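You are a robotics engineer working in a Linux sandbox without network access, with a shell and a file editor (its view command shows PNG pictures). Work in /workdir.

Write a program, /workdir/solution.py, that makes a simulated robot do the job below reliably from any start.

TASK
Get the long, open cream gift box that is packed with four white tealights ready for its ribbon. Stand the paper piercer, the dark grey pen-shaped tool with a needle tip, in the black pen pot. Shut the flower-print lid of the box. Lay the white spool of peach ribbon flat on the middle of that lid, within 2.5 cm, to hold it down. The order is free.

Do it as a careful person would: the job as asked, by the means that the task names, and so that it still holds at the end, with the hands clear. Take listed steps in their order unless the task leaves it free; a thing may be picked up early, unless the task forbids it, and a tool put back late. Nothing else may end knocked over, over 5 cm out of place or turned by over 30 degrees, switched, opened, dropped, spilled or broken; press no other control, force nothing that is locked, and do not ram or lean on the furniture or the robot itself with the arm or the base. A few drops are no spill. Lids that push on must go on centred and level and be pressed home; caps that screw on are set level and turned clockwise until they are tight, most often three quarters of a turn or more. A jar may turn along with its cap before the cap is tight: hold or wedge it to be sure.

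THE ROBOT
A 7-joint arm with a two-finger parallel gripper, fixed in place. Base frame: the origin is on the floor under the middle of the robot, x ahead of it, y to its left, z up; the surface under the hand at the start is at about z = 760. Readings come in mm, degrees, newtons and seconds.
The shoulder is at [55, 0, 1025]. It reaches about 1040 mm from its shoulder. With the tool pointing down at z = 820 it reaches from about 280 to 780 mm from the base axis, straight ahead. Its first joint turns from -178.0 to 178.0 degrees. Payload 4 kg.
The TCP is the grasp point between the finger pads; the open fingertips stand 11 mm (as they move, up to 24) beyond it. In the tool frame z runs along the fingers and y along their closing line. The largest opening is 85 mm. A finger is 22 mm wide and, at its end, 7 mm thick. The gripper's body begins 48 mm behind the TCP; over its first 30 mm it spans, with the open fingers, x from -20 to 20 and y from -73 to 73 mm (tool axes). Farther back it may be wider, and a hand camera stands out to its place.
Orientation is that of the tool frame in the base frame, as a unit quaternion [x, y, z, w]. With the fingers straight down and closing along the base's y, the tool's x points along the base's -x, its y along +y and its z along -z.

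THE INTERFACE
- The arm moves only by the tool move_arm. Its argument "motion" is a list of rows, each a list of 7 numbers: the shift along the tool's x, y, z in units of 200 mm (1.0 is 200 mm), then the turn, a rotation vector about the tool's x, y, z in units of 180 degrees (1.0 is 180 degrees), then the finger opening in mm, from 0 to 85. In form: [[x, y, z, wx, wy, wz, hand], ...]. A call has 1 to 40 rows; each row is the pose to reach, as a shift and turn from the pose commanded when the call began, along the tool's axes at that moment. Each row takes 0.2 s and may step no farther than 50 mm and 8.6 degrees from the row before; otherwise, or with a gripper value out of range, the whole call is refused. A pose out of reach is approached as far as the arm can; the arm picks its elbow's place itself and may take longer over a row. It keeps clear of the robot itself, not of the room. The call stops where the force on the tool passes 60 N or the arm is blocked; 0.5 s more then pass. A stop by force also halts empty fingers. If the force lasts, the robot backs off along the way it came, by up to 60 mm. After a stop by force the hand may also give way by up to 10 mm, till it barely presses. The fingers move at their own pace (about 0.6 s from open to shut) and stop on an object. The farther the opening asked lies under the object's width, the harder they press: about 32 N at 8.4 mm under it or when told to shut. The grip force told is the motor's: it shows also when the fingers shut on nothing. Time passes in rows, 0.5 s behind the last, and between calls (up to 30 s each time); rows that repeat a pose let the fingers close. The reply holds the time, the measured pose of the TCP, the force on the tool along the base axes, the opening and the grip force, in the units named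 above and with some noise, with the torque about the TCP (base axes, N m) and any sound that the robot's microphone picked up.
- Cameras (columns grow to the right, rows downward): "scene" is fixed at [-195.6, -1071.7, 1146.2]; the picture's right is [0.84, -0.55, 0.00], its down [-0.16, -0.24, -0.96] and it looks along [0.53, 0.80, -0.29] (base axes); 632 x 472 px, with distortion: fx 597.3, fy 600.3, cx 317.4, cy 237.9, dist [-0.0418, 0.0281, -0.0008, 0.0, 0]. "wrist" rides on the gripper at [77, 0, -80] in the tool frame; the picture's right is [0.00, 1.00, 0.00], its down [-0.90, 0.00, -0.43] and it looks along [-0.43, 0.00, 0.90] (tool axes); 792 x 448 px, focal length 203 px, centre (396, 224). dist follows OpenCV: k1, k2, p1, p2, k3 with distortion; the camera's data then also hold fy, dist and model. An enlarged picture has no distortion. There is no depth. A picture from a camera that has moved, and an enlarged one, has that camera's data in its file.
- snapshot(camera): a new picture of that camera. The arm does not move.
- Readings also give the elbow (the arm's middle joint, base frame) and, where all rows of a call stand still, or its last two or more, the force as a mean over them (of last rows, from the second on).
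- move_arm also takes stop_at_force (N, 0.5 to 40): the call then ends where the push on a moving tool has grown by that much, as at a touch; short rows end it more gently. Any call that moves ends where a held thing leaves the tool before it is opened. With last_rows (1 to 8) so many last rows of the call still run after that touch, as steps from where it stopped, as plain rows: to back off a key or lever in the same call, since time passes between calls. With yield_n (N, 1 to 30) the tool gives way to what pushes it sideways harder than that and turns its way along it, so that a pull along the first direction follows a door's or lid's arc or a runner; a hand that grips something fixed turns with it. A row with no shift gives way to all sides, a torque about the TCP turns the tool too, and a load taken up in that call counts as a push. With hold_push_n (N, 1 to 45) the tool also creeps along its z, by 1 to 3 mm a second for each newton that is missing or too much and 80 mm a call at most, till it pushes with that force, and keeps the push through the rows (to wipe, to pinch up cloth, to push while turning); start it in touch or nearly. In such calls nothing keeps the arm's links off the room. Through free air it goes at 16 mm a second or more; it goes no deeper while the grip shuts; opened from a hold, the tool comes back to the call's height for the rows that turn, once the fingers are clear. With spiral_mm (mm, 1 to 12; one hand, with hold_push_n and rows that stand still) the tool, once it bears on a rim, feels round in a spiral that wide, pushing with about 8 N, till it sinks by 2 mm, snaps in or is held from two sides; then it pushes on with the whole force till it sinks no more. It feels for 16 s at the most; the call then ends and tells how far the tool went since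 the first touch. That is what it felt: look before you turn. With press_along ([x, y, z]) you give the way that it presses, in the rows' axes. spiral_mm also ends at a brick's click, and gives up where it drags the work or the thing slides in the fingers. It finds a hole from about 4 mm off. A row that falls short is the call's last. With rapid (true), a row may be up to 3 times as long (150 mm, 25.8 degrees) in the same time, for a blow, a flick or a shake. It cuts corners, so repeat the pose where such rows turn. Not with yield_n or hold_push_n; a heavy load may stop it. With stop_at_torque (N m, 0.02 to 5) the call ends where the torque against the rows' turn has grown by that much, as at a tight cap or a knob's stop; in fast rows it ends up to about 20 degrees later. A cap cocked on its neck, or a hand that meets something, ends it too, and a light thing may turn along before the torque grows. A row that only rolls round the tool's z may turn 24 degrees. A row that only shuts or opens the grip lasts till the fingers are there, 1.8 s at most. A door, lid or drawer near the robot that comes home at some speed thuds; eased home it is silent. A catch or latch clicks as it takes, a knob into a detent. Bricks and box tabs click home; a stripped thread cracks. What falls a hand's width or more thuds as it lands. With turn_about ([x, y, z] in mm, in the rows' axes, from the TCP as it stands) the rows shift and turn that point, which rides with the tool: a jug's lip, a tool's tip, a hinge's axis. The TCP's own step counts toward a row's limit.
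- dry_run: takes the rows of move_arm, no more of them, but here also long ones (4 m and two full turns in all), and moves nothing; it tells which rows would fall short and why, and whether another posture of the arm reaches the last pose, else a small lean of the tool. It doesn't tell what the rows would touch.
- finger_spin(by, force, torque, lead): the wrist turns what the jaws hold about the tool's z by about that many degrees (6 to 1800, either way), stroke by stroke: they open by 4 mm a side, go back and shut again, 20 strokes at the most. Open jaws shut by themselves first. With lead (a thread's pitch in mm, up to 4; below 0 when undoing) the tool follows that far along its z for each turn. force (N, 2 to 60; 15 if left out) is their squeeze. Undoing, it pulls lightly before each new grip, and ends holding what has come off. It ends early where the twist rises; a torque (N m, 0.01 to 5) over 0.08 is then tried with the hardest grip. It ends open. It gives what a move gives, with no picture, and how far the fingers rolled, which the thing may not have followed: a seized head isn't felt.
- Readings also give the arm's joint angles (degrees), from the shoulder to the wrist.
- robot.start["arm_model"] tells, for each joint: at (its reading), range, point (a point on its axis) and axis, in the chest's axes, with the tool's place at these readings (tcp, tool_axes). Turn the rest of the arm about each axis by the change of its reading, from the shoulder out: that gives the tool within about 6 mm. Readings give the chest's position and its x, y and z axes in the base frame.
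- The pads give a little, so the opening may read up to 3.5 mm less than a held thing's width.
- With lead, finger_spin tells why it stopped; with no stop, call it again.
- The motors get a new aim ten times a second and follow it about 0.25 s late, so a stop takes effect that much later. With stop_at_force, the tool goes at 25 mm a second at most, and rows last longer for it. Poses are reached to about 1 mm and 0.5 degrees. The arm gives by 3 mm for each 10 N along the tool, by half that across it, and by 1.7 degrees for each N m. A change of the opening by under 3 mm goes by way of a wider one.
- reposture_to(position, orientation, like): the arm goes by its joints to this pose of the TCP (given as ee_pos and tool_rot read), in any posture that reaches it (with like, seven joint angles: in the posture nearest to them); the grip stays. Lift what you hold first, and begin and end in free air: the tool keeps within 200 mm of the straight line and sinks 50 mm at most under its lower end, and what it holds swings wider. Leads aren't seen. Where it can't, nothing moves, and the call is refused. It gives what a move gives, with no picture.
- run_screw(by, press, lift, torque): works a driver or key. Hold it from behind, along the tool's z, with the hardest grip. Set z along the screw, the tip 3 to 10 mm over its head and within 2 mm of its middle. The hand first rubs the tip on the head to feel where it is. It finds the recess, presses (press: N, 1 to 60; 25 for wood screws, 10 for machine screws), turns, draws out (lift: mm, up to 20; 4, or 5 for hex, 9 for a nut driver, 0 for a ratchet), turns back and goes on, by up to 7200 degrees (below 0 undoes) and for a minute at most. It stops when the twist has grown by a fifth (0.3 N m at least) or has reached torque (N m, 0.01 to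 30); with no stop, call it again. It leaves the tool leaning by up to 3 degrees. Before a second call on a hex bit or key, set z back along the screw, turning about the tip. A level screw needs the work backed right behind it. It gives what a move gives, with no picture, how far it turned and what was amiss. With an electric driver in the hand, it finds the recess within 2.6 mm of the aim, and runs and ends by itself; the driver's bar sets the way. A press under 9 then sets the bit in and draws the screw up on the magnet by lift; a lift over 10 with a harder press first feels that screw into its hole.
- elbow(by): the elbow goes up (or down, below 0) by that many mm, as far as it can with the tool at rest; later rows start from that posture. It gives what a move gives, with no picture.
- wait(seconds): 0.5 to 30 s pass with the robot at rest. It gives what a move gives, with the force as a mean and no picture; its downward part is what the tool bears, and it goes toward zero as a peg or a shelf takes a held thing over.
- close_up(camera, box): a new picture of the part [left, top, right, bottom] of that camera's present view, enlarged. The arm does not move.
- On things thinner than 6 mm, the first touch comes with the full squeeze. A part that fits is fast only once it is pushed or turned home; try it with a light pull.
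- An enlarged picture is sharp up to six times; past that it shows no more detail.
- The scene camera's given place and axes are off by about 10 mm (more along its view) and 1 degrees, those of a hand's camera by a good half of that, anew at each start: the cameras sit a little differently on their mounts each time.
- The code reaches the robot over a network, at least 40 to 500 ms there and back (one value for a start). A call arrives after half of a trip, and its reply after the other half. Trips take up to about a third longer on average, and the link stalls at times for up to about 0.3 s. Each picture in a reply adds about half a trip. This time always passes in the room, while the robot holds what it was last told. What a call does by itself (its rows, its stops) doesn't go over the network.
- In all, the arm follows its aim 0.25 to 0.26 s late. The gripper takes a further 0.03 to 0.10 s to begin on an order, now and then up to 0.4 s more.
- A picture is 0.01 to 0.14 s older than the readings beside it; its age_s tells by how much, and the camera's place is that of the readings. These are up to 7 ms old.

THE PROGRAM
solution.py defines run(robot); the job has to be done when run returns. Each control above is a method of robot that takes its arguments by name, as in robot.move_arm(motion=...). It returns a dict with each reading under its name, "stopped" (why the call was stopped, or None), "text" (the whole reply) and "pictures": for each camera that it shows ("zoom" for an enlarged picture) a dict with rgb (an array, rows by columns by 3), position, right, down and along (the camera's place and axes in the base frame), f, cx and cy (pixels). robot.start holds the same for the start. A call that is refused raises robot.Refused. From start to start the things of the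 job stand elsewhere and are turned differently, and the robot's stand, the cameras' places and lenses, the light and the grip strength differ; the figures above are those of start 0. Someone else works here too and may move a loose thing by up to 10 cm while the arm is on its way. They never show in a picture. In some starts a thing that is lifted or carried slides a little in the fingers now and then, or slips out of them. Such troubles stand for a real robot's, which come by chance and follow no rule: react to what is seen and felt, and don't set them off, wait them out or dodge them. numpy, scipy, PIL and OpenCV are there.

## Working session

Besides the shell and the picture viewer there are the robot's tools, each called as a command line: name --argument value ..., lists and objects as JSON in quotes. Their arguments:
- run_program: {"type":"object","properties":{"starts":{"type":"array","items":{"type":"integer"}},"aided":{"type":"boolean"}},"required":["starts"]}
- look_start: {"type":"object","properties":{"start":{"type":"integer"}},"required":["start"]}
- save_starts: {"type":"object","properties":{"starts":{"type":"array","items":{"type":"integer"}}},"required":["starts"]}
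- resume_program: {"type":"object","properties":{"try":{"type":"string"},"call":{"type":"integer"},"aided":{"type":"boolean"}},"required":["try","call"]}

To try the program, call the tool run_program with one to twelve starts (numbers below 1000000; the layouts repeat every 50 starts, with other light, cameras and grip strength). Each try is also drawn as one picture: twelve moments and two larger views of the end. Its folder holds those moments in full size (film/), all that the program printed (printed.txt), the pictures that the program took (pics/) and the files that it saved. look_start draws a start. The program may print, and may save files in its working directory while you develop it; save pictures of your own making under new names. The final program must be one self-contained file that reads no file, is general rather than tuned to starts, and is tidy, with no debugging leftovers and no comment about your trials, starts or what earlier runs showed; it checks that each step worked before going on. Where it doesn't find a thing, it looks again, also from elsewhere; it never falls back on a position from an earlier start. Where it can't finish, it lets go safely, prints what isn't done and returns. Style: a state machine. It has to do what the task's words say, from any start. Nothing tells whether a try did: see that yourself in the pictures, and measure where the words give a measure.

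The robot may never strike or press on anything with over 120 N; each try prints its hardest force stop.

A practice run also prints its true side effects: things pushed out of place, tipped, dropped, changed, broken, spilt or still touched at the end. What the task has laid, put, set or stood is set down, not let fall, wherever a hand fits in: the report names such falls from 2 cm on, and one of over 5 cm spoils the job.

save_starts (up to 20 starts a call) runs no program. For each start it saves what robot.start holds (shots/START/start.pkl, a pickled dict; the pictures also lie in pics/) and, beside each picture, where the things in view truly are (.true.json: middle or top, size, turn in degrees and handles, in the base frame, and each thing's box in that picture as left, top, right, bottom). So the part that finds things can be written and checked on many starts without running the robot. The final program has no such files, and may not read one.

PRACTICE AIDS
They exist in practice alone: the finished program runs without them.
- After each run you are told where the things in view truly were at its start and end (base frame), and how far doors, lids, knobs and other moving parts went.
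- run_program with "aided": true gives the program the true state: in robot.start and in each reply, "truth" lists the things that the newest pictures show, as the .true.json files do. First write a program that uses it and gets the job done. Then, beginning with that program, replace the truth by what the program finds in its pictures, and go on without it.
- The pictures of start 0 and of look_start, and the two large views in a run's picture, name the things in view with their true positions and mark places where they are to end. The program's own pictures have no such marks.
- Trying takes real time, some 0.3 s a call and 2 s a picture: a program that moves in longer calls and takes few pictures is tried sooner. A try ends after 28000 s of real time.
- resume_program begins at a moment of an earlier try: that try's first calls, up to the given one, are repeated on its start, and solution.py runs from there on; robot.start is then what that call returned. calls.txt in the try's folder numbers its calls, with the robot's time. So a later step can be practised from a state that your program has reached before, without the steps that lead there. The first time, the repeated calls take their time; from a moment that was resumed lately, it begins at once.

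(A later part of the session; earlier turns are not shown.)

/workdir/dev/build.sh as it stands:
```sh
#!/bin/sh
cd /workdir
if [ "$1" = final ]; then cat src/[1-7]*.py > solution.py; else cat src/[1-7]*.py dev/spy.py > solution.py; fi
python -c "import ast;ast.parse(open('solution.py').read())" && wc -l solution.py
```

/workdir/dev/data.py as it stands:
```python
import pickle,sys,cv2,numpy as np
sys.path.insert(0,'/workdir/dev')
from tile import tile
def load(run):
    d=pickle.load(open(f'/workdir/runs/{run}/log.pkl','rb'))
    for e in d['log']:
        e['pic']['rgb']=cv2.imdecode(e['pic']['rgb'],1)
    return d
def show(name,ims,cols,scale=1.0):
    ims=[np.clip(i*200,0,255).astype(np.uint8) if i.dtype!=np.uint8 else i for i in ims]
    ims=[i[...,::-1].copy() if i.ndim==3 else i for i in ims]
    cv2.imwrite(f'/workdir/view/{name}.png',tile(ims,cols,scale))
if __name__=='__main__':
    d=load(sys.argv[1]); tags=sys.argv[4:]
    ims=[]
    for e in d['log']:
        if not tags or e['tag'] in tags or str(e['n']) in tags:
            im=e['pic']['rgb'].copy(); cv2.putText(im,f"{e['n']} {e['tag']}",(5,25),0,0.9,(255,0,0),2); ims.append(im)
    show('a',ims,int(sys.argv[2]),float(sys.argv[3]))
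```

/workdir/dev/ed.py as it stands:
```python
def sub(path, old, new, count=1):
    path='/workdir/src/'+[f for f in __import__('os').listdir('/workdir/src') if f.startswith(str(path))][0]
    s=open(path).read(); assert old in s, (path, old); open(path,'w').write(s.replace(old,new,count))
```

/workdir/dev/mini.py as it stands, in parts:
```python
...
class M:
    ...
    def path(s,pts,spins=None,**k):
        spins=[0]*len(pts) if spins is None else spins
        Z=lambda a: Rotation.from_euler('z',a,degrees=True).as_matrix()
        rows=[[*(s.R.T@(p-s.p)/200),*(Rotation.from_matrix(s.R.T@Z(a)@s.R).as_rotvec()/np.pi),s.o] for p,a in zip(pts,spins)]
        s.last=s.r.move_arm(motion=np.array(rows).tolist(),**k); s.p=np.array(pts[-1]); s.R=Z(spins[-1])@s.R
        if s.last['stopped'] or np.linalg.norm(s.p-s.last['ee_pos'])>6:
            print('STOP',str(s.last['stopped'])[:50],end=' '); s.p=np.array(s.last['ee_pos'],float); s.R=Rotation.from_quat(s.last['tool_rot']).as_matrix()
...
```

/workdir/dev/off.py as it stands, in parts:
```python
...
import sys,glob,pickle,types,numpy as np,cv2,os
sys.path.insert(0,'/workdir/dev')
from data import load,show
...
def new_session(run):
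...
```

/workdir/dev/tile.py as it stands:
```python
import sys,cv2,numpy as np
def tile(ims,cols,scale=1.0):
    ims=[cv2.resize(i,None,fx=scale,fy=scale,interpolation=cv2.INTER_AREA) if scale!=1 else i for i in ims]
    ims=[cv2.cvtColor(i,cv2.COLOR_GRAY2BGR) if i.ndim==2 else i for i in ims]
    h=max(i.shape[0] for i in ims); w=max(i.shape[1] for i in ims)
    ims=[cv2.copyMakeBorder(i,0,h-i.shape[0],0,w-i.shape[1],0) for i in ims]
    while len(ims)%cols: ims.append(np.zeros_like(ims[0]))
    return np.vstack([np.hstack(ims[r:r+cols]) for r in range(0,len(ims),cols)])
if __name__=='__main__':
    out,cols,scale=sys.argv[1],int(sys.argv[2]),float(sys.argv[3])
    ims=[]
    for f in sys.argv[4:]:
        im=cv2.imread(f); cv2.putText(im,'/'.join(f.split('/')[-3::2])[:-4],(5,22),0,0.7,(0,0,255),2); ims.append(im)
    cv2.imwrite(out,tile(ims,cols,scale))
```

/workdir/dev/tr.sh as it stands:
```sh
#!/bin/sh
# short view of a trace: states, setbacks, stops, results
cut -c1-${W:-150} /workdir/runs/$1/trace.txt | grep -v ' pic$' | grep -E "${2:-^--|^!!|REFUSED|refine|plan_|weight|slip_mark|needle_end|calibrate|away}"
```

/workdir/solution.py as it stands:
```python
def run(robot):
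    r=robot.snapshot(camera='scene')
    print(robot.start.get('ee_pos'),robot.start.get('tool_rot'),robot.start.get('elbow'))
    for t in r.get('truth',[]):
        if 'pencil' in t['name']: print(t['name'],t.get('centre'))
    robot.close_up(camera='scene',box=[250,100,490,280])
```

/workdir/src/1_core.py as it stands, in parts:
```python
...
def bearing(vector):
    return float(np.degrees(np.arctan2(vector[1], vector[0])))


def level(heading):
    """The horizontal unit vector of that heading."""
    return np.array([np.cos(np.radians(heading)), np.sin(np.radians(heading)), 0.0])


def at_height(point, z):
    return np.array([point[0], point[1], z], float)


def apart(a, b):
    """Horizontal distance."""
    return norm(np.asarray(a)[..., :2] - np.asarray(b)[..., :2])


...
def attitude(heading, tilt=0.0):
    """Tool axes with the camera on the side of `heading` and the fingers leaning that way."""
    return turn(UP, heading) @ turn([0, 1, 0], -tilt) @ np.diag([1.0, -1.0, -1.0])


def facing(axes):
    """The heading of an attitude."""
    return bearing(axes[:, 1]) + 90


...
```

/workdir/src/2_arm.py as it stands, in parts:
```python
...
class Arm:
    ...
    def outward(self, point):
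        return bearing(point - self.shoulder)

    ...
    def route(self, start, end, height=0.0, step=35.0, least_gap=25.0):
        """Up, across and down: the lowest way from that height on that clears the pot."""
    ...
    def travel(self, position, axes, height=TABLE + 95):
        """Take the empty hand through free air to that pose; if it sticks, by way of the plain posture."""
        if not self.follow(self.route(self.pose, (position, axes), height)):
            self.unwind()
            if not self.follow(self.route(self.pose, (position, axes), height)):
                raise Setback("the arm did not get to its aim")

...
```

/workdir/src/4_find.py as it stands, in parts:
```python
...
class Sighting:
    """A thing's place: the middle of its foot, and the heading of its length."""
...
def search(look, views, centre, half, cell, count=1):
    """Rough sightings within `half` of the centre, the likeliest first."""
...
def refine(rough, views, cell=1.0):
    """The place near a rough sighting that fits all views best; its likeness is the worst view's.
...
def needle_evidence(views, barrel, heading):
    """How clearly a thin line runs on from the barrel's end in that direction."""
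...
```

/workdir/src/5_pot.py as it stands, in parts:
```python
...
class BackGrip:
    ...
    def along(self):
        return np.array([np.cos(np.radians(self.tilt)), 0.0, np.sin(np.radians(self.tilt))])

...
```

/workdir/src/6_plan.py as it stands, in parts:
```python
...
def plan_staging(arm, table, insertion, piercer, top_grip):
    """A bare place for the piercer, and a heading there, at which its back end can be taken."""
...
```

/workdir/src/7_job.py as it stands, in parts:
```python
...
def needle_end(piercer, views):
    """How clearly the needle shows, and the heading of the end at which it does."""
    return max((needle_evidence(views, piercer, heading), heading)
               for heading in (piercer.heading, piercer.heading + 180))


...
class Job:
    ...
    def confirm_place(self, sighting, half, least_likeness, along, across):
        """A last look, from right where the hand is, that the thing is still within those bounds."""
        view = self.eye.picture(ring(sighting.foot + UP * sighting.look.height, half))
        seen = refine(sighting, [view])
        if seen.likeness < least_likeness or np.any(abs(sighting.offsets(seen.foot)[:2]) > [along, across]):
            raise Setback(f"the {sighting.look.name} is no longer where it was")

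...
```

View /workdir/view/b.png

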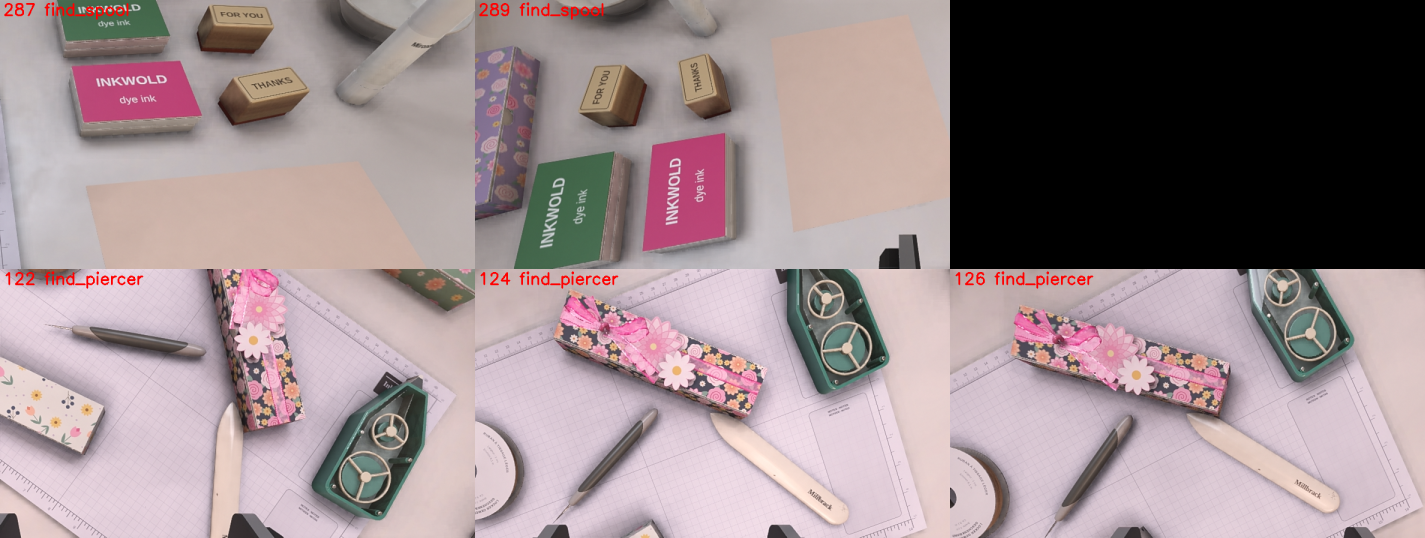

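```bash
cd /workdir && cat > /tmp/p2.py <<'E'
import sys,glob,os,re; sys.path.insert(0,'/workdir/dev')
from off import *
runs=sorted(os.path.basename(os.path.dirname(f)) for f in glob.glob('/workdir/runs/*/log.pkl'))
runs=[r for r in runs if r[:3] in sys.argv[1].split(',')]
for run in runs:
    d,arm,eye,views=new_session(run)
    T=open(f'/workdir/runs/{run}/trace.txt').read().split('\n')
    pics=[]; out=[]; seen=[]
    for l in T:
        m=re.match(r'(\d+) pic',l)
        if m: pics.append(int(m[1]))
        m=re.search(r'refine <paper piercer/piercer \[(.*?)\] h(\S+) L(\S+)>',l)
        if m and len(pics)>2 and pics[-1]-pics[-3]==4:
            foot=np.array(eval(m[1]))
            if any(apart(foot,s)<5 for s in seen): continue
            vs=views(*pics[-3:]); f=refine(Sighting(PIERCER,foot,float(m[2])),vs)
            if f.likeness<0.6: continue
            seen.append(foot)
            ev=[[needle_evidence(vs,replace(f,foot=f.foot+UP*dz),f.heading+h) for h in (0,180)] for dz in (0,4,7)]
            out.append('%.2f z%d '%(f.likeness,f.foot[2])+' '.join('%d/%d'%(1000*max(e),1000*min(e)) for e in ev))
    print(run,' | '.join(out),flush=True)
E
(OMP_NUM_THREADS=1 timeout 550 python /tmp/p2.py 021,022,023,033 > /tmp/p1a.txt 2>&1 &) ; OMP_NUM_THREADS=1 timeout 550 python /tmp/p2.py 036,037,018 > /tmp/p1b.txt 2>&1; sleep 15; cut -c1-330 /tmp/p1a.txt /tmp/p1b.txt
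```

```text
021_start0 0.83 z761 79/-1 201/-1 126/1 | 0.90 z757 135/0 130/0 107/0 | 0.88 z755 213/1 144/0 58/-1 | 0.91 z755 146/0 169/0 175/0
021_start3 0.89 z762 141/0 157/-2 204/-3 | 0.89 z758 166/0 190/0 130/0
021_start4 0.88 z756 168/-2 141/-3 124/-4 | 0.89 z752 127/0 114/0 93/0 | 0.66 z774 17/0 1/-23 -2/-113 | 0.71 z768 -28/-88 -5/-74 1/-86 | 0.66 z750 19/-1 16/0 9/0 | 0.71 z748 12/0 11/0 8/0 | 0.72 z751 33/0 43/0 0/-6
021_start5 0.89 z763 205/-4 215/-1 218/-4 | 0.87 z758 174/0 196/0 173/0
022_start13 0.91 z765 238/-2 220/-4 187/-3 | 0.86 z757 206/0 211/0 172/0 | 0.86 z758 162/0 251/0 212/0 | 0.87 z758 221/0 224/0 200/0 | 0.86 z758 226/0 271/0 236/0 | 0.90 z758 157/0 154/5 122/6 | 0.88 z757 199/0 210/0 185/0 | 0.73 z777 0/0 29/-1 11/0
022_start2 0.85 z764 58/-5 173/-3 143/-8 | 0.90 z759 177/0 188/0 134/0
022_start23 0.92 z763 69/-1 90/-1 99/-3 | 0.91 z758 69/0 70/0 65/0
022_start7 0.86 z764 119/-1 170/-2 167/-4 | 0.88 z760 77/1 90/1 90/0
022_start8 0.88 z760 283/-1 290/-3 243/-1 | 0.85 z755 152/0 178/0 186/0
022_start9 0.91 z763 117/-2 144/-3 132/-4 | 0.88 z756 113/1 111/1 83/1
033_start13 0.91 z765 243/-4 243/-5 204/-2 | 0.86 z757 185/0 230/0 231/0 | 0.91 z758 160/0 143/0 141/0 | 0.88 z758 234/0 227/0 246/0 | 0.87 z758 204/0 228/0 222/0 | 0.87 z758 213/0 238/0 140/0 | 0.69 z773 -2/-81 -2/-71 -1/-15 | 0.65 z761 30/0 35/0 0/-5 | 0.74 z763 20/0 2/0 9/0 | 0.80 z762 0/0 0/-1 0/0 | 0.71 z759 28/0 31/0 0/-4
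033_start5 0.90 z764 189/0 238/-4 224/-4 | 0.87 z758 193/0 177/0 161/0
033_start7 0.67 z761 6/0 13/0 0/-23 | 0.85 z765 117/-1 138/-1 160/-3 | 0.88 z759 81/0 80/0 72/0
033_start9 0.91 z763 125/0 136/-1 127/-3 | 0.90 z757 142/0 143/0 120/0

018_start1 0.83 z760 64/-1 113/0 79/2 | 0.89 z757 148/-1 126/0 134/0
018_start4 0.91 z759 175/-3 175/-5 170/-5 | 0.90 z756 180/0 182/0 141/0
036_start13 0.91 z765 217/-3 217/-5 190/-5 | 0.85 z757 204/0 201/0 194/0
036_start17 0.87 z767 99/-3 168/-2 141/-9 | 0.88 z758 192/0 192/0 187/0
036_start18 0.91 z766 137/-3 145/-5 162/-5 | 0.91 z760 131/0 138/0 138/0 | 0.90 z760 187/1 186/1 182/0 | 0.83 z762 86/0 67/-1 71/-1 | 0.87 z767 75/-2 68/-3 66/-1 | 0.91 z760 160/0 194/0 180/0
036_start19 0.84 z759 254/-1 203/-3 223/-2 | 0.88 z756 120/0 123/0 93/0
036_start21 0.88 z762 173/-2 187/-3 190/-4 | 0.88 z757 114/0 108/0 108/0 | 0.89 z757 117/0 105/0 98/0 | 0.89 z755 112/0 117/0 116/0 | 0.87 z757 184/0 183/0 170/0
036_start22 0.86 z763 163/1 181/0 151/0 | 0.90 z758 151/0 168/0 106/0
037_start13 0.84 z765 106/-1 190/0 128/0 | 0.86 z758 191/0 191/0 188/0 | 0.88 z757 192/0 221/0 186/0 | 0.88 z758 192/0 193/0 176/0 | 0.61 z760 0/-250 0/-234 0/-149 | 0.77 z757 156/0 149/0 143/0 | 0.89 z758 209/0 226/0 209/0 | 0.91 z757 250/1 264/1 241/0 | 0.91 z759 208/1 220/0 187/0 | 0.93 z757 163/1 161/1 135/0 | 0.89 z758 182/
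037_start18 0.90 z766 124/-2 134/-3 146/-5 | 0.91 z760 109/0 127/0 113/0
037_start21 0.88 z761 171/0 182/-2 194/-2 | 0.84 z754 101/-1 181/0 179/0
037_start24 0.90 z760 8/-1 11/-1 16/-1 | 0.91 z758 72/0 74/0 56/0 | 0.88 z758 88/0 90/0 90/0
037_start25 0.61 z766 0/0 0/-1 0/-1 | 0.85 z761 20/-4 22/-3 24/0 | 0.70 z762 5/0 0/-7 0/-22 | 0.72 z762 12/0 2/0 0/-26 | 0.87 z755 79/0 90/0 72/0
037_start26 0.84 z759 24/-1 29/-4 28/-4 | 0.73 z760 16/0 10/0 0/-32 | 0.84 z757 24/0 101/0 98/0 | 0.88 z757 79/0 70/0 104/0 | 0.86 z756 137/0 142/0 141/0 | 0.90 z756 61/0 65/0 46/0 | 0.85 z756 172/0 269/0 227/0 | 0.88 z756 148/0 138/0 132/0
```

```bash
cd /workdir && python - <<'E'
import sys; sys.path.insert(0,'dev')
from ed import sub
sub(7,'''    return sighting.likeness > 0.85 or (sighting.likeness > PIERCER.enough and needle_end(sighting, views)[0] > 0.045)
''','''    """Dark edges look much like its barrel, so a poorer likeness needs a clearer needle."""
    return sighting.likeness + 2 * min(needle_end(sighting, views)[0], 0.11) > 0.83
''')
sub(4,'''    """How clearly a thin line runs on from the barrel's end in that direction."""
''','''    """How clearly a thin line runs on from the barrel's end in that direction; its shadow makes it seem low."""
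''')
sub(4,'''    points = (barrel.foot + UP * PIERCER_RADIUS + along[..., None] * level(heading)''','''    points = (barrel.foot + UP * (PIERCER_RADIUS + 4) + along[..., None] * level(heading)''')
E
sh dev/tr.sh 037_start26 | cut -c1-120 | tail -n +121; for s in 13 21 24; do echo == $s; sh dev/tr.sh 037_start$s '^-- (shift|take_p|stand|take_s|lay)|^!!|slip_mark' | cut -c1-50 | tr '\n' ' ' | tr -s ' '; echo; done
```

```text
-- take_piercer 
      refine <paper piercer/piercer [237.5, -373.7, 760.0] h210.3 L0.94> 0.0s
      slip_mark 51 0.0s
      slip_mark 50 0.0s
      slip_mark 44 0.0s
!! SETBACK the piercer has slid in the fingers
-- recover 
-- measure_pot 
-- find_piercer 
      refine <paper piercer/piercer [235.2, -371.8, 757.5] h31.0 L0.87> 0.1s
      needle_end [0.167 211.015] 0.0s
-- take_piercer 
      refine <paper piercer/piercer [235.2, -373.2, 760.0] h210.5 L0.94> 0.0s
      slip_mark 51 0.0s
      slip_mark 51 0.0s
      slip_mark 42 0.0s
!! SETBACK the piercer has slid in the fingers
-- recover 
-- measure_pot 
-- find_piercer 
      refine <paper piercer/piercer [234.3, -370.0, 756.7] h31.5 L0.87> 0.1s
      needle_end [0.182 211.458] 0.0s
-- take_piercer 
      refine <paper piercer/piercer [234.0, -371.4, 760.0] h210.9 L0.94> 0.0s
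      slip_mark 51 0.0s
      slip_mark 51 0.0s
      slip_mark 48 0.0s
-- stand_piercer 
      refine <pen pot/pot_rim [94.1, -583.8, 760.0] h0.0 L0.55> 0.0s
      refine <pen pot/pot_rim [94.7, -583.8, 760.0] h0.0 L0.42> 0.0s
-- check_pot 
      refine <pen pot/pot_rim [96.1, -583.2, 759.1] h0.0 L0.56> 0.0s
      refine <paper piercer/piercer [147.9, -662.6, 761.1] h43.9 L0.53> 0.1s
-- find_spool 
      refine <paper pad/pad [366.6, -647.7, 760.0] h44.9 L0.78> 0.0s
      refine <ribbon spool/spool [500.9, -586.7, 762.1] h0.0 L0.88> 0.1s
-- take_spool 
      away_from_pad None 0.0s
      plan_spool_grip SpoolGrip(heading=310, tilt=5) 0.1s
      refine <ribbon spool/spool [501.2, -586.8, 765.0] h0.0 L0.85> 0.0s
      weight -0.100 0.0s
-- bring_spool 
-- lay_spool <gift box/shut_box [372.9, -532.0, 765.0] h56.2 L0.58>
      plan_laying SpoolGrip(heading=270, tilt=5) 0.0s
-- check_spool 
      refine <ribbon spool/spool [372.1, -532.8, 783.5] h0.0 L0.87> 0.1s
      refine <gift box/box_ends [373.2, -532.8, 759.8] h55.7 L0.63> 0.1s
== 13
-- shift_piercer -- take_piercer slip_mark 53 0.0s slip_mark 51 0.0s !! SETBACK what was held slipped out -- take_piercer slip_mark 54 0.0s !! SETBACK what was held slipped out -- take_piercer slip_mark 44 0.0s slip_mark 43 0.0s !! SETBACK what was held slipped out -- shift_piercer -- take_piercer slip_mark 39 0.0s slip_mark 39 0.0s !! SETBACK what was held slipped out -- take_piercer slip_mark 51 0.0s slip_mark 50 0.0s !! SETBACK what was held slipped out -- shift_piercer -- take_piercer slip_mark 53 0.0s !! SETBACK what was held slipped out -- take_piercer slip_mark 54 0.0s !! SETBACK what was held slipped out -- take_piercer slip_mark 53 0.0s slip_mark 53 0.0s slip_mark 53 0.0s -- stand_piercer -- take_spool -- lay_spool <gift box/shut_box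 [324.8, -499.0, 76 
== 21
-- shift_piercer !! SETBACK what was held slipped out -- take_piercer slip_mark 49 0.0s slip_mark 47 0.0s slip_mark 47 0.0s -- stand_piercer -- take_spool -- lay_spool <gift box/shut_box [641.6, -161.6, 76 
== 24
-- shift_piercer !! SETBACK what was held slipped out -- take_piercer slip_mark 49 0.0s slip_mark 47 0.0s slip_mark 48 0.0s -- stand_piercer -- take_spool -- lay_spool <gift box/shut_box [592.3, -211.7, 76 
```

```bash
cd /workdir && python - <<'E'
import sys; sys.path.insert(0,'dev')
from ed import sub
sub(5,'''        """Poses that turn the hand while it is low and upright, and then take it level over the pens."""
        position, axes = self.hover
        heading = facing(axes) + arm.outward(start[0]) - arm.outward(position)
        turned = start[0] + UP * (CLUTTER_HEIGHT - 10), attitude(heading)
        return (arm.route(start, turned, turned[0][2], step=25)
                + arm.route(turned, self.hover, position[2], step=25, least_gap=-3))
''','''        """Poses that take the hand, low and upright, to the pot's side, and from there up and over the pens."""
        position, axes = self.hover
        height = start[0][2] + CLUTTER_HEIGHT - 10
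        place = position + level(bearing(start[0] - position)) * min(apart(start[0], position), 150)
        beside = at_height(place, height), attitude(facing(axes) + arm.outward(place) - arm.outward(position))
        return (arm.route(start, beside, height, step=25)
                + arm.route(beside, self.hover, position[2], step=25, least_gap=-3))
''')
sub(5,"radii[near]).min(axis=1)","radii[near]).min(axis=1, initial=20)")
sub(7,'''        staged = plan_staging(arm, self.whole_table, self.insertion, self.piercer, top_grip)
''','''        try:
            staged = plan_staging(arm, self.whole_table, self.insertion, self.piercer, top_grip)
        except Setback:
            self.failed_insertions.append(self.insertion.axes)
            self.insertion = None
            raise
''')
sub(7,'''        arm.travel(*hover)
''','''        arm.travel(*hover)
        self.confirm_place(self.box, 110, -1, along=900, across=900)
''')
E
sh dev/build.sh
```

```text
1728 solution.py
```

run_program --starts '[25,26,28,13]'

```text
start 25: the program ran to its end; ended at 2144 s after 976 calls; force stops 0; side effects: none; picture: runs/040_start25/film.png
truly, at the start (base frame, mm): paper piercer middle [401.0, -706.0, 770.0], turned -109.0 degrees; pen pot top [188.0, -580.0, 764.0], turned -48.0 degrees; flowered gift box lid middle [396.0, -618.0, 806.0], turned to 110.0 degrees (shut 0.0, open 135.0); peach ribbon spool middle [502.0, -658.0, 771.0], turned -135.0 degrees; pen middle [198.0, -553.0, 835.0], turned -112.0 degrees; pencil middle [219.0, -573.0, 849.0], turned -167.0 degrees; marker pen middle [179.0, -566.0, 831.0], turned 59.0 degrees; pencil middle [157.0, -587.0, 849.0], turned 14.0 degrees; pen middle [206.0, -601.0, 835.0], turned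 134.0 degrees; pen middle [181.0, -607.0, 835.0], turned 72.0 degrees; pen pot middle [188.0, -580.0, 809.0], turned -48.0 degrees; tealight middle [406.0, -556.0, 773.0], turned -135.0 degrees; tealight middle [385.0, -587.0, 773.0], turned -68.0 degrees; flowered gift box middle [374.0, -603.0, 774.0], turned -124.0 degrees; tealight middle [364.0, -619.0, 773.0], turned -1.0 degrees; tealight middle [342.0, -650.0, 773.0], turned 66.0 degrees
truly, at the end (base frame, mm): paper piercer middle [362.0, -555.0, 770.0], turned 60.0 degrees; pen pot top [188.0, -580.0, 764.0], turned -48.0 degrees; flowered gift box lid middle [372.0, -602.0, 784.0], turned to -0.0 degrees (shut 0.0, open 135.0); peach ribbon spool middle [374.0, -603.0, 791.0], turned -175.0 degrees; pencil middle [219.0, -573.0, 849.0], turned -167.0 degrees; pen middle [198.0, -553.0, 835.0], turned -112.0 degrees; marker pen middle [179.0, -566.0, 831.0], turned 59.0 degrees; pencil middle [157.0, -587.0, 849.0], turned 14.0 degrees; pen middle [206.0, -601.0, 835.0], turned 134.0 degrees; pen middle [181.0, -607.0, 835.0], turned 72.0 degrees; pen pot middle [188.0, -580.0, 809.0], turned -48.0 degrees; ribbon middle [374.0, -601.0, 791.0], its own corners [[386.0, -571.0, 796.0], [386.0, -571.0, 787.0], [342.0, -585.0, 787.0], [342.0, -585.0, 796.0]], 14% lying open; flowered gift box middle [374.0, -603.0, 774.0], turned -124.0 degrees; chipboard tag middle [576.0, -364.0, 761.0], turned -127.0 degrees
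truly, parts that move: flowered gift box lid turns from 0 (shut) to 135 (open) degrees: 110 at the start, -0 to 110 on the way, -0 at the end; green gift box lid turns from 0 (shut) to 135 (open) degrees: -0 at the start, -0 to -0 on the way, -0 at the end; top desk pedestal drawer slides from 0 (shut) to 455 (open) mm: 0 at the start, 0 to 0 on the way, 0 at the end
While standing the piercer in the pot: what was held slipped out.
While standing the piercer in the pot: the paper piercer was not found.
While standing the piercer in the pot: the paper piercer was not found.
While standing the piercer in the pot: the paper piercer was not found.
While standing the piercer in the pot: the paper piercer was not found.
While standing the piercer in the pot: the paper piercer was not found.
While standing the piercer in the pot: the paper piercer was not found.
While standing the piercer in the pot: the paper piercer was not found.
While standing the piercer in the pot: the paper piercer was not found.
While standing the piercer in the pot: the paper piercer was not found.
While standing the piercer in the pot: the paper piercer was not found.
While standing the piercer in the pot: the paper piercer was not found.
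While standing the piercer in the pot: the paper piercer was not found.
While standing the piercer in the pot: the paper piercer was not found.
While standing the piercer in the pot: the paper piercer was not found.
While standing the piercer in the pot: the paper piercer was not found.
Not done: standing the piercer in the pot.

start 26: the program ran to its end; ended at 337 s after 169 calls; force stops 0; side effects: none; picture: runs/040_start26/film.png
truly, at the start (base frame, mm): paper piercer middle [401.0, -635.0, 770.0], turned -109.0 degrees; pen pot top [98.0, -584.0, 764.0], turned 143.0 degrees; flowered gift box lid middle [396.0, -547.0, 806.0], turned to 110.0 degrees (shut 0.0, open 135.0); peach ribbon spool middle [502.0, -587.0, 771.0], turned -135.0 degrees; pen middle [76.0, -567.0, 835.0], turned -35.0 degrees; pencil middle [68.0, -597.0, 849.0], turned 24.0 degrees; pen middle [100.0, -555.0, 835.0], turned -97.0 degrees; pencil middle [127.0, -571.0, 849.0], turned -154.0 degrees; pen middle [94.0, -612.0, 835.0], turned 79.0 degrees; marker pen middle [110.0, -596.0, 831.0], turned -110.0 degrees; pen pot middle [98.0, -584.0, 809.0], turned 143.0 degrees; bone folder middle [264.0, -697.0, 768.0], turned 167.0 degrees
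truly, at the end (base frame, mm): paper piercer middle [72.0, -581.0, 830.0], turned 170.0 degrees; pen pot top [98.0, -584.0, 764.0], turned 143.0 degrees; flowered gift box lid middle [372.0, -531.0, 784.0], turned to -0.0 degrees (shut 0.0, open 135.0); peach ribbon spool middle [373.0, -533.0, 791.0], turned -175.0 degrees; pencil middle [127.0, -571.0, 849.0], turned -154.0 degrees; ribbon middle [372.0, -530.0, 791.0], its own corners [[384.0, -500.0, 796.0], [384.0, -500.0, 787.0], [341.0, -515.0, 787.0], [340.0, -515.0, 796.0]], 13% lying open; pen middle [100.0, -555.0, 835.0], turned -97.0 degrees; flowered gift box middle [374.0, -533.0, 774.0], turned -124.0 degrees; pen middle [76.0, -567.0, 835.0], turned -35.0 degrees; marker pen middle [110.0, -596.0, 831.0], turned -110.0 degrees; pencil middle [68.0, -597.0, 849.0], turned 24.0 degrees; pen middle [94.0, -612.0, 835.0], turned 79.0 degrees; pen pot middle [98.0, -584.0, 809.0], turned 143.0 degrees; grid pad middle [369.0, -649.0, 762.0], turned -135.0 degrees; bone folder middle [264.0, -697.0, 768.0], turned 167.0 degrees; chipboard tag middle [576.0, -293.0, 761.0], turned -127.0 degrees
truly, parts that move: flowered gift box lid turns from 0 (shut) to 135 (open) degrees: 110 at the start, -0 to 110 on the way, -0 at the end; green gift box lid turns from 0 (shut) to 135 (open) degrees: -0 at the start, -0 to -0 on the way, -0 at the end
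While standing the piercer in the pot: what was held slipped out.
While standing the piercer in the pot: what was held slipped out.
The box is ready for its ribbon.

start 28: the program ran to its end; ended at 1072 s after 545 calls; force stops 0; side effects: peach spool doesn't lie flat; picture: runs/040_start28/film.png
truly, at the start (base frame, mm): paper piercer middle [682.0, -266.0, 770.0], turned -64.0 degrees; pen pot top [369.0, -456.0, 764.0], turned -178.0 degrees; flowered gift box lid middle [617.0, -207.0, 806.0], turned to 110.0 degrees (shut 0.0, open 135.0); peach ribbon spool middle [781.0, -196.0, 771.0], turned -175.0 degrees; tealight middle [595.0, -231.0, 773.0], turned 44.0 degrees; tealight middle [587.0, -193.0, 773.0], turned -23.0 degrees; flowered gift box middle [591.0, -212.0, 774.0], turned -79.0 degrees; pencil middle [383.0, -428.0, 849.0], turned -116.0 degrees; tealight middle [602.0, -268.0, 773.0], turned 111.0 degrees; tealight middle [580.0, -156.0, 773.0], turned -90.0 degrees; pen middle [353.0, -432.0, 835.0], turned -58.0 degrees; marker pen middle [386.0, -458.0, 831.0], turned -71.0 degrees; pen middle [383.0, -480.0, 835.0], turned 118.0 degrees; pen middle [341.0, -456.0, 835.0], turned 4.0 degrees; grid pad middle [670.0, -298.0, 762.0], turned -90.0 degrees; pencil middle [354.0, -484.0, 849.0], turned 63.0 degrees
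truly, at the end (base frame, mm): paper piercer middle [350.0, -473.0, 830.0], turned -130.0 degrees; pen pot top [369.0, -456.0, 764.0], turned -178.0 degrees; flowered gift box lid middle [591.0, -212.0, 796.0], turned to 31.0 degrees (shut 0.0, open 135.0); peach ribbon spool middle [643.0, 567.0, 772.0], turned -143.0 degrees; pencil middle [383.0, -428.0, 849.0], turned -116.0 degrees; pen middle [353.0, -432.0, 835.0], turned -58.0 degrees; marker pen middle [386.0, -458.0, 831.0], turned -71.0 degrees; pen middle [341.0, -456.0, 835.0], turned 4.0 degrees; pen middle [383.0, -480.0, 835.0], turned 118.0 degrees; pencil middle [354.0, -484.0, 849.0], turned 63.0 degrees; tealight middle [595.0, -231.0, 773.0], turned 44.0 degrees; tealight middle [587.0, -193.0, 773.0], turned -23.0 degrees; flowered gift box middle [591.0, -212.0, 774.0], turned -79.0 degrees; tealight middle [602.0, -268.0, 773.0], turned 111.0 degrees; tealight middle [580.0, -156.0, 773.0], turned -90.0 degrees; pen pot middle [369.0, -456.0, 809.0], turned -178.0 degrees
truly, parts that move: flowered gift box lid turns from 0 (shut) to 135 (open) degrees: 110 at the start, 31 to 110 on the way, 31 at the end; press crank turns from 0 (shut) to 360 (open) degrees: -0 at the start, -0 to -0 on the way, -0 at the end; punch lever turns from 0 (shut) to 20 (open) degrees: -0 at the start, -0 to -0 on the way, -0 at the end; embossing flap turns from 0 (shut) to 105 (open) degrees: -0 at the start, -0 to -0 on the way, -0 at the end; press bed slides from 0 (shut) to 230 (open) mm: -0 at the start, -0 to -0 on the way, -0 at the end; green gift box lid turns from 0 (shut) to 135 (open) degrees: -0 at the start, -0 to -0 on the way, -0 at the end
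While laying the spool on the lid: the shut box is no longer where it was.
While laying the spool on the lid: the spool does not meet the lid.
While laying the spool on the lid: the spool does not meet the lid.
While laying the spool on the lid: the spool does not meet the lid.
While laying the spool on the lid: the spool does not meet the lid.
While laying the spool on the lid: the spool does not meet the lid.
While laying the spool on the lid: the spool does not meet the lid.
While laying the spool on the lid: the ribbon spool was not found.
While laying the spool on the lid: the ribbon spool was not found.
While laying the spool on the lid: the ribbon spool was not found.
Not done: laying the spool on the lid.

start 13: the program ran to its end; ended at 424 s after 173 calls; force stops 0; side effects: none; picture: runs/040_start13/film.png
truly, at the start (base frame, mm): paper piercer middle [365.0, -600.0, 772.0], turned -109.0 degrees; pen pot top [214.0, -444.0, 764.0], turned -13.0 degrees; flowered gift box lid middle [360.0, -512.0, 808.0], turned to 110.0 degrees (shut 0.0, open 135.0); peach ribbon spool middle [515.0, -438.0, 767.0], turned 54.0 degrees; pencil middle [235.0, -420.0, 849.0], turned -132.0 degrees; pen middle [206.0, -417.0, 835.0], turned -77.0 degrees; pen middle [241.0, -451.0, 835.0], turned 169.0 degrees; pencil middle [192.0, -468.0, 849.0], turned 49.0 degrees; pen middle [223.0, -471.0, 835.0], turned 107.0 degrees; marker pen middle [198.0, -438.0, 831.0], turned 94.0 degrees; pen pot middle [214.0, -444.0, 809.0], turned -13.0 degrees; tealight middle [371.0, -450.0, 776.0], turned -135.0 degrees; tealight middle [349.0, -481.0, 775.0], turned -68.0 degrees; flowered gift box middle [339.0, -497.0, 776.0], turned -124.0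 degrees; tealight middle [328.0, -513.0, 775.0], turned -1.0 degrees; tealight middle [307.0, -544.0, 775.0], turned 66.0 degrees
truly, at the end (base frame, mm): paper piercer middle [231.0, -447.0, 830.0], turned -7.0 degrees; pen pot top [214.0, -444.0, 764.0], turned -13.0 degrees; flowered gift box lid middle [315.0, -495.0, 784.0], turned to -0.0 degrees (shut 0.0, open 135.0); peach ribbon spool middle [315.0, -496.0, 791.0], turned -42.0 degrees; pencil middle [235.0, -420.0, 849.0], turned -132.0 degrees; pen middle [241.0, -451.0, 835.0], turned 170.0 degrees; pen middle [206.0, -417.0, 835.0], turned -77.0 degrees; pencil middle [192.0, -468.0, 849.0], turned 49.0 degrees; pen middle [223.0, -471.0, 834.0], turned 107.0 degrees; marker pen middle [198.0, -438.0, 831.0], turned 94.0 degrees; pen pot middle [214.0, -444.0, 809.0], turned -13.0 degrees; ribbon middle [375.0, -455.0, 781.0], its own corners [[283.0, -510.0, 796.0], [284.0, -510.0, 787.0], [538.0, -432.0, 760.0], [538.0, -432.0, 770.0]], 57% lying open; flowered gift box middle [317.0, -496.0, 774.0], turned -122.0 degrees; grid pad middle [318.0, -613.0, 762.0], turned -133.0 degrees; chipboard tag middle [541.0, -258.0, 761.0], turned -127.0 degrees; bone folder middle [214.0, -665.0, 768.0], turned 169.0 degrees
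truly, parts that move: flowered gift box lid turns from 0 (shut) to 135 (open) degrees: 110 at the start, -0 to 110 on the way, -0 at the end; green gift box lid turns from 0 (shut) to 135 (open) degrees: -0 at the start, -0 to -0 on the way, -0 at the end; punch lever turns from 0 (shut) to 20 (open) degrees: -0 at the start, -0 to -0 on the way, -0 at the end; press crank turns from 0 (shut) to 360 (open) degrees: -0 at the start, -0 to -0 on the way, -0 at the end
While standing the piercer in the pot: what was held slipped out.
The box is ready for its ribbon.
```

```bash
cd /workdir && awk '/-- shut_lid/{f=1} /-- measure_pot/{f=0} f' runs/040_start28/trace.txt | grep -v -e 'pic$' -e search | cut -c1-170 | head -70; OMP_NUM_THREADS=1 python dev/data.py 040_start28 4 0.5 shut_lid check_lid
```

```text
-- shut_lid 
25 move 25 t 73.8 [-175.9, -598.5, 886.2] F [0.7, 0.4, -0.7] w 85.1 [-75, 51, 52, 81, -28, 44, -28] 
27 move 11 t 76.7 [-186.4, -634.1, 893.2] F [-0.2, -0.7, 0.0] w 85.1 [-105, 49, 20, 62, -25, 60, 37] 
29 move 4 t 78.2 [-237.0, -611.3, 892.8] F [0.5, 0.3, 0.2] w 85.1 [-103, 50, 29, 64, -27, 58, 15] 
      refine <gift box/open_box [-159.5, -750.7, 758.6] h90.9 L-0.07> 0.2s
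      refine <gift box/open_box [-160.1, -660.5, 764.2] h88.6 L-0.00> 0.2s
      refine <gift box/open_box [-266.1, -757.4, 767.6] h89.5 L-0.02> 0.2s
      refine <gift box/shut_box [-351.7, -619.7, 746.9] h85.2 L0.15> 0.2s
      refine <gift box/shut_box [-112.5, -670.1, 765.2] h87.6 L0.00> 0.2s
      refine <gift box/shut_box [-185.2, -807.0, 764.7] h-1.3 L0.00> 0.2s
31 move 40 t 89.6 [506.7, 194.7, 1033.5] F [-1.1, 0.3, 0.2] w 85.1 [44, 24, 17, 81, 8, 73, -80] 
32 move 10 t 92.2 [372.6, 330.6, 895.0] F [-0.1, -0.4, 0.2] w 85.1 [63, 30, 10, 99, 11, 53, -100] 
34 move 17 t 96.3 [397.6, 312.8, 907.6] F [0.0, 0.6, 0.7] w 85.1 [25, 30, -24, 97, 14, 54, 10] 
36 move 7 t 98.5 [415.6, 298.3, 907.7] F [0.3, 0.3, 0.1] w 85.1 [33, 28, -11, 97, 7, 53, -30] 
      refine <gift box/open_box [545.4, 338.1, 757.5] h87.4 L0.20> 0.2s
      refine <gift box/open_box [454.9, 288.6, 748.9] h-1.9 L0.13> 0.2s
      refine <gift box/open_box [383.7, 432.4, 765.8] h7.9 L0.00> 0.1s
      refine <gift box/shut_box [555.6, 297.1, 745.2] h88.6 L0.45> 0.2s
      refine <gift box/shut_box [363.7, 417.4, 807.1] h25.6 L0.00> 0.3s
      refine <gift box/shut_box [405.3, 235.0, 788.9] h-37.5 L0.00> 0.2s
38 move 11 t 103.8 [632.7, 307.4, 887.3] F [-0.1, 0.1, -0.2] w 85.1 [48, 49, 17, 68, 14, 57, -78] 
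40 move 10 t 106.5 [661.5, 339.7, 890.5] F [-0.1, -0.3, 0.4] w 85.1 [22, 47, -14, 70, 15, 45, -10] 
42 move 3 t 107.8 [694.9, 272.5, 890.4] F [-0.8, -0.1, 0.5] w 85.1 [17, 47, -13, 70, 14, 45, -9] 
      refine <gift box/open_box [652.9, 303.7, 760.9] h89.0 L0.00> 0.2s
      refine <gift box/open_box [658.5, 382.6, 756.8] h84.9 L0.00> 0.2s
      refine <gift box/open_box [846.8, 399.7, 762.3] h91.9 L0.00> 0.3s
      refine <gift box/shut_box [694.7, 292.2, 749.6] h88.8 L0.53> 0.2s
      refine <gift box/shut_box [735.5, 481.7, 763.7] h3.6 L0.05> 0.3s
      refine <gift box/shut_box [837.7, 221.0, 710.0] h30.4 L0.22> 0.2s
-- shut_lid 
138 move 17 t 320.9 [615.4, 260.2, 873.4] F [-0.4, 0.6, 0.4] w 85.1 [20, 36, -8, 96, 13, 22, -11] 
140 move 4 t 322.4 [631.5, 308.3, 886.4] F [0.7, -0.1, 0.2] w 85.1 [23, 49, -11, 62, 10, 62, -6] 
142 move 3 t 323.7 [661.3, 244.4, 885.5] F [0.1, 1.1, -0.6] w 85.1 [18, 49, -10, 63, 9, 61, -6] 
      refine <gift box/open_box [652.6, 308.9, 746.8] h88.8 L0.21> 0.2s
      refine <gift box/open_box [745.2, 230.4, 739.9] h83.2 L0.03> 0.2s
      refine <gift box/open_box [708.9, 371.7, 749.8] h0.7 L0.13> 0.2s
      refine <gift box/shut_box [694.1, 296.9, 746.4] h88.8 L0.49> 0.2s
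      refine <gift box/shut_box [747.9, 169.9, 744.1] h9.0 L0.16> 0.3s
      refine <gift box/shut_box [728.4, 442.5, 748.0] h25.3 L0.31> 0.3s
144 move 8 t 328.6 [584.9, 247.8, 1069.4] F [0.8, 1.0, -0.1] w 85.1 [17, 24, -13, 76, 7, 61, -5] 
146 move 12 t 332.6 [485.9, 491.8, 887.5] F [1.2, -0.4, -0.2] w 85.1 [65, 49, 9, 67, 21, 58, -83] 
148 move 10 t 335.5 [500.8, 530.1, 890.7] F [0.0, 0.0, -0.9] w 85.1 [40, 48, -21, 70, 22, 46, -15] 
150 move 3 t 336.8 [554.1, 480.2, 891.9] F [-0.2, -0.2, -0.4] w 85.1 [34, 47, -20, 70, 21, 46, -14] 
      refine <gift box/open_box [530.6, 620.2, 746.7] h-1.8 L0.08> 0.2s
      refine <gift box/open_box [640.6, 623.8, 789.7] h23.1 L0.00> 0.2s
      refine <gift box/open_box [650.9, 501.6, 750.0] h92.1 L0.09> 0.2s
      refine <gift box/shut_box [639.8, 575.4, 746.5] h-1.0 L0.55> 0.2s
      refine <gift box/shut_box [545.2, 575.0, 753.1] h-2.5 L0.48> 0.2s
      refine <gift box/shut_box [669.0, 673.0, 722.3] h9.6 L0.00> 0.2s
-- find_spool 
152 move 12 t 342.1 [381.7, 312.5, 1070.3] F [-0.3, -0.6, -0.5] w 85.1 [22, 14, -29, 89, 8, 69, -8] 
153 repo 0 t 344.1 [382.5, 313.0, 1069.6] F [-0.3, 0.4, 0.0] w 85.1 [42, 12, -2, 89, 0, 69, 0] 
154 move 19 t 348.7 [455.0, -185.9, 1160.5] F [-0.2, -0.6, -0.1] w 85.1 [3, 0, 29, 90, 0, 68, 0] 
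      refine <paper pad/pad [700.9, -310.5, 760.0] h98.2 L0.33> 0.0s
156 move 14 t 352.6 [684.3, -146.2, 885.4] F [1.1, -0.6, -0.4] w 85.1 [15, 46, 34, 81, -6, 40, -44] 
158 move 8 t 354.9 [726.9, -135.9, 891.1] F [0.5, 0.3, -0.1] w 85.1 [-8, 48, 8, 64, -7, 54, 4] 
160 move 3 t 356.2 [707.2, -204.7, 890.1] F [0.3, 0.6, 1.6] w 85.1 [-14, 48, 9, 64, -8, 54, 5] 
      refine <ribbon spool/spool [783.6, -194.5, 764.4] h0.0 L0.82> 0.0s
      refine <ribbon spool/spool [738.2, -178.5, 757.7] h0.0 L0.18> 0.1s
      refine <ribbon spool/spool [812.3, -152.6, 760.2] h0.0 L0.19> 0.1s
-- take_spool 
      away_from_pad None 0.0s
      plan_spool_grip SpoolGrip(heading=0, tilt=20) 0.1s
162 move 6 t 358.4 [759.5, -193.4, 829.3] F [0.0, 1.4, -0.6] w 85.1 [-18, 55, 0, 62, -9, 44, 23] 
      refine <ribbon spool/spool [783.5, -193.3, 765.0] h0.0 L0.91> 0.0s
164 move 9 t 360.9 [758.6, -194.9, 785.8] F [0.3, 0.4, -0.8] w 85.1 [-18, 58, 0, 64, -9, 39, 24] 
165 move 7 t 362.9 [787.4, -194.9, 786.4] F [-0.3, 0.4, 1.8] w 85.1 [-17, 62, 0, 55, -9, 44, 22] 
166 move 7 t 365.1 [786.6, -194.2, 778.8] F [0.1, 0.2, 0.8] w 85.1 [-17, 63, 0, 55, -9, 43, 22] stopped in row 7: the force on the tool changed by as much a
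167 move 1 t 365.8 [786.3, -194.3, 779.9] F [-0.6, -0.7, 0.4] w 85.1 [-17, 63, 0, 55, -9, 43, 22] 
168 move 3 t 367.2 [786.2, -194.1, 780.4] F [-1.3, -0.5, -0.3] w 82.5 [-18, 63, 0, 55, -9, 43, 23] 
```

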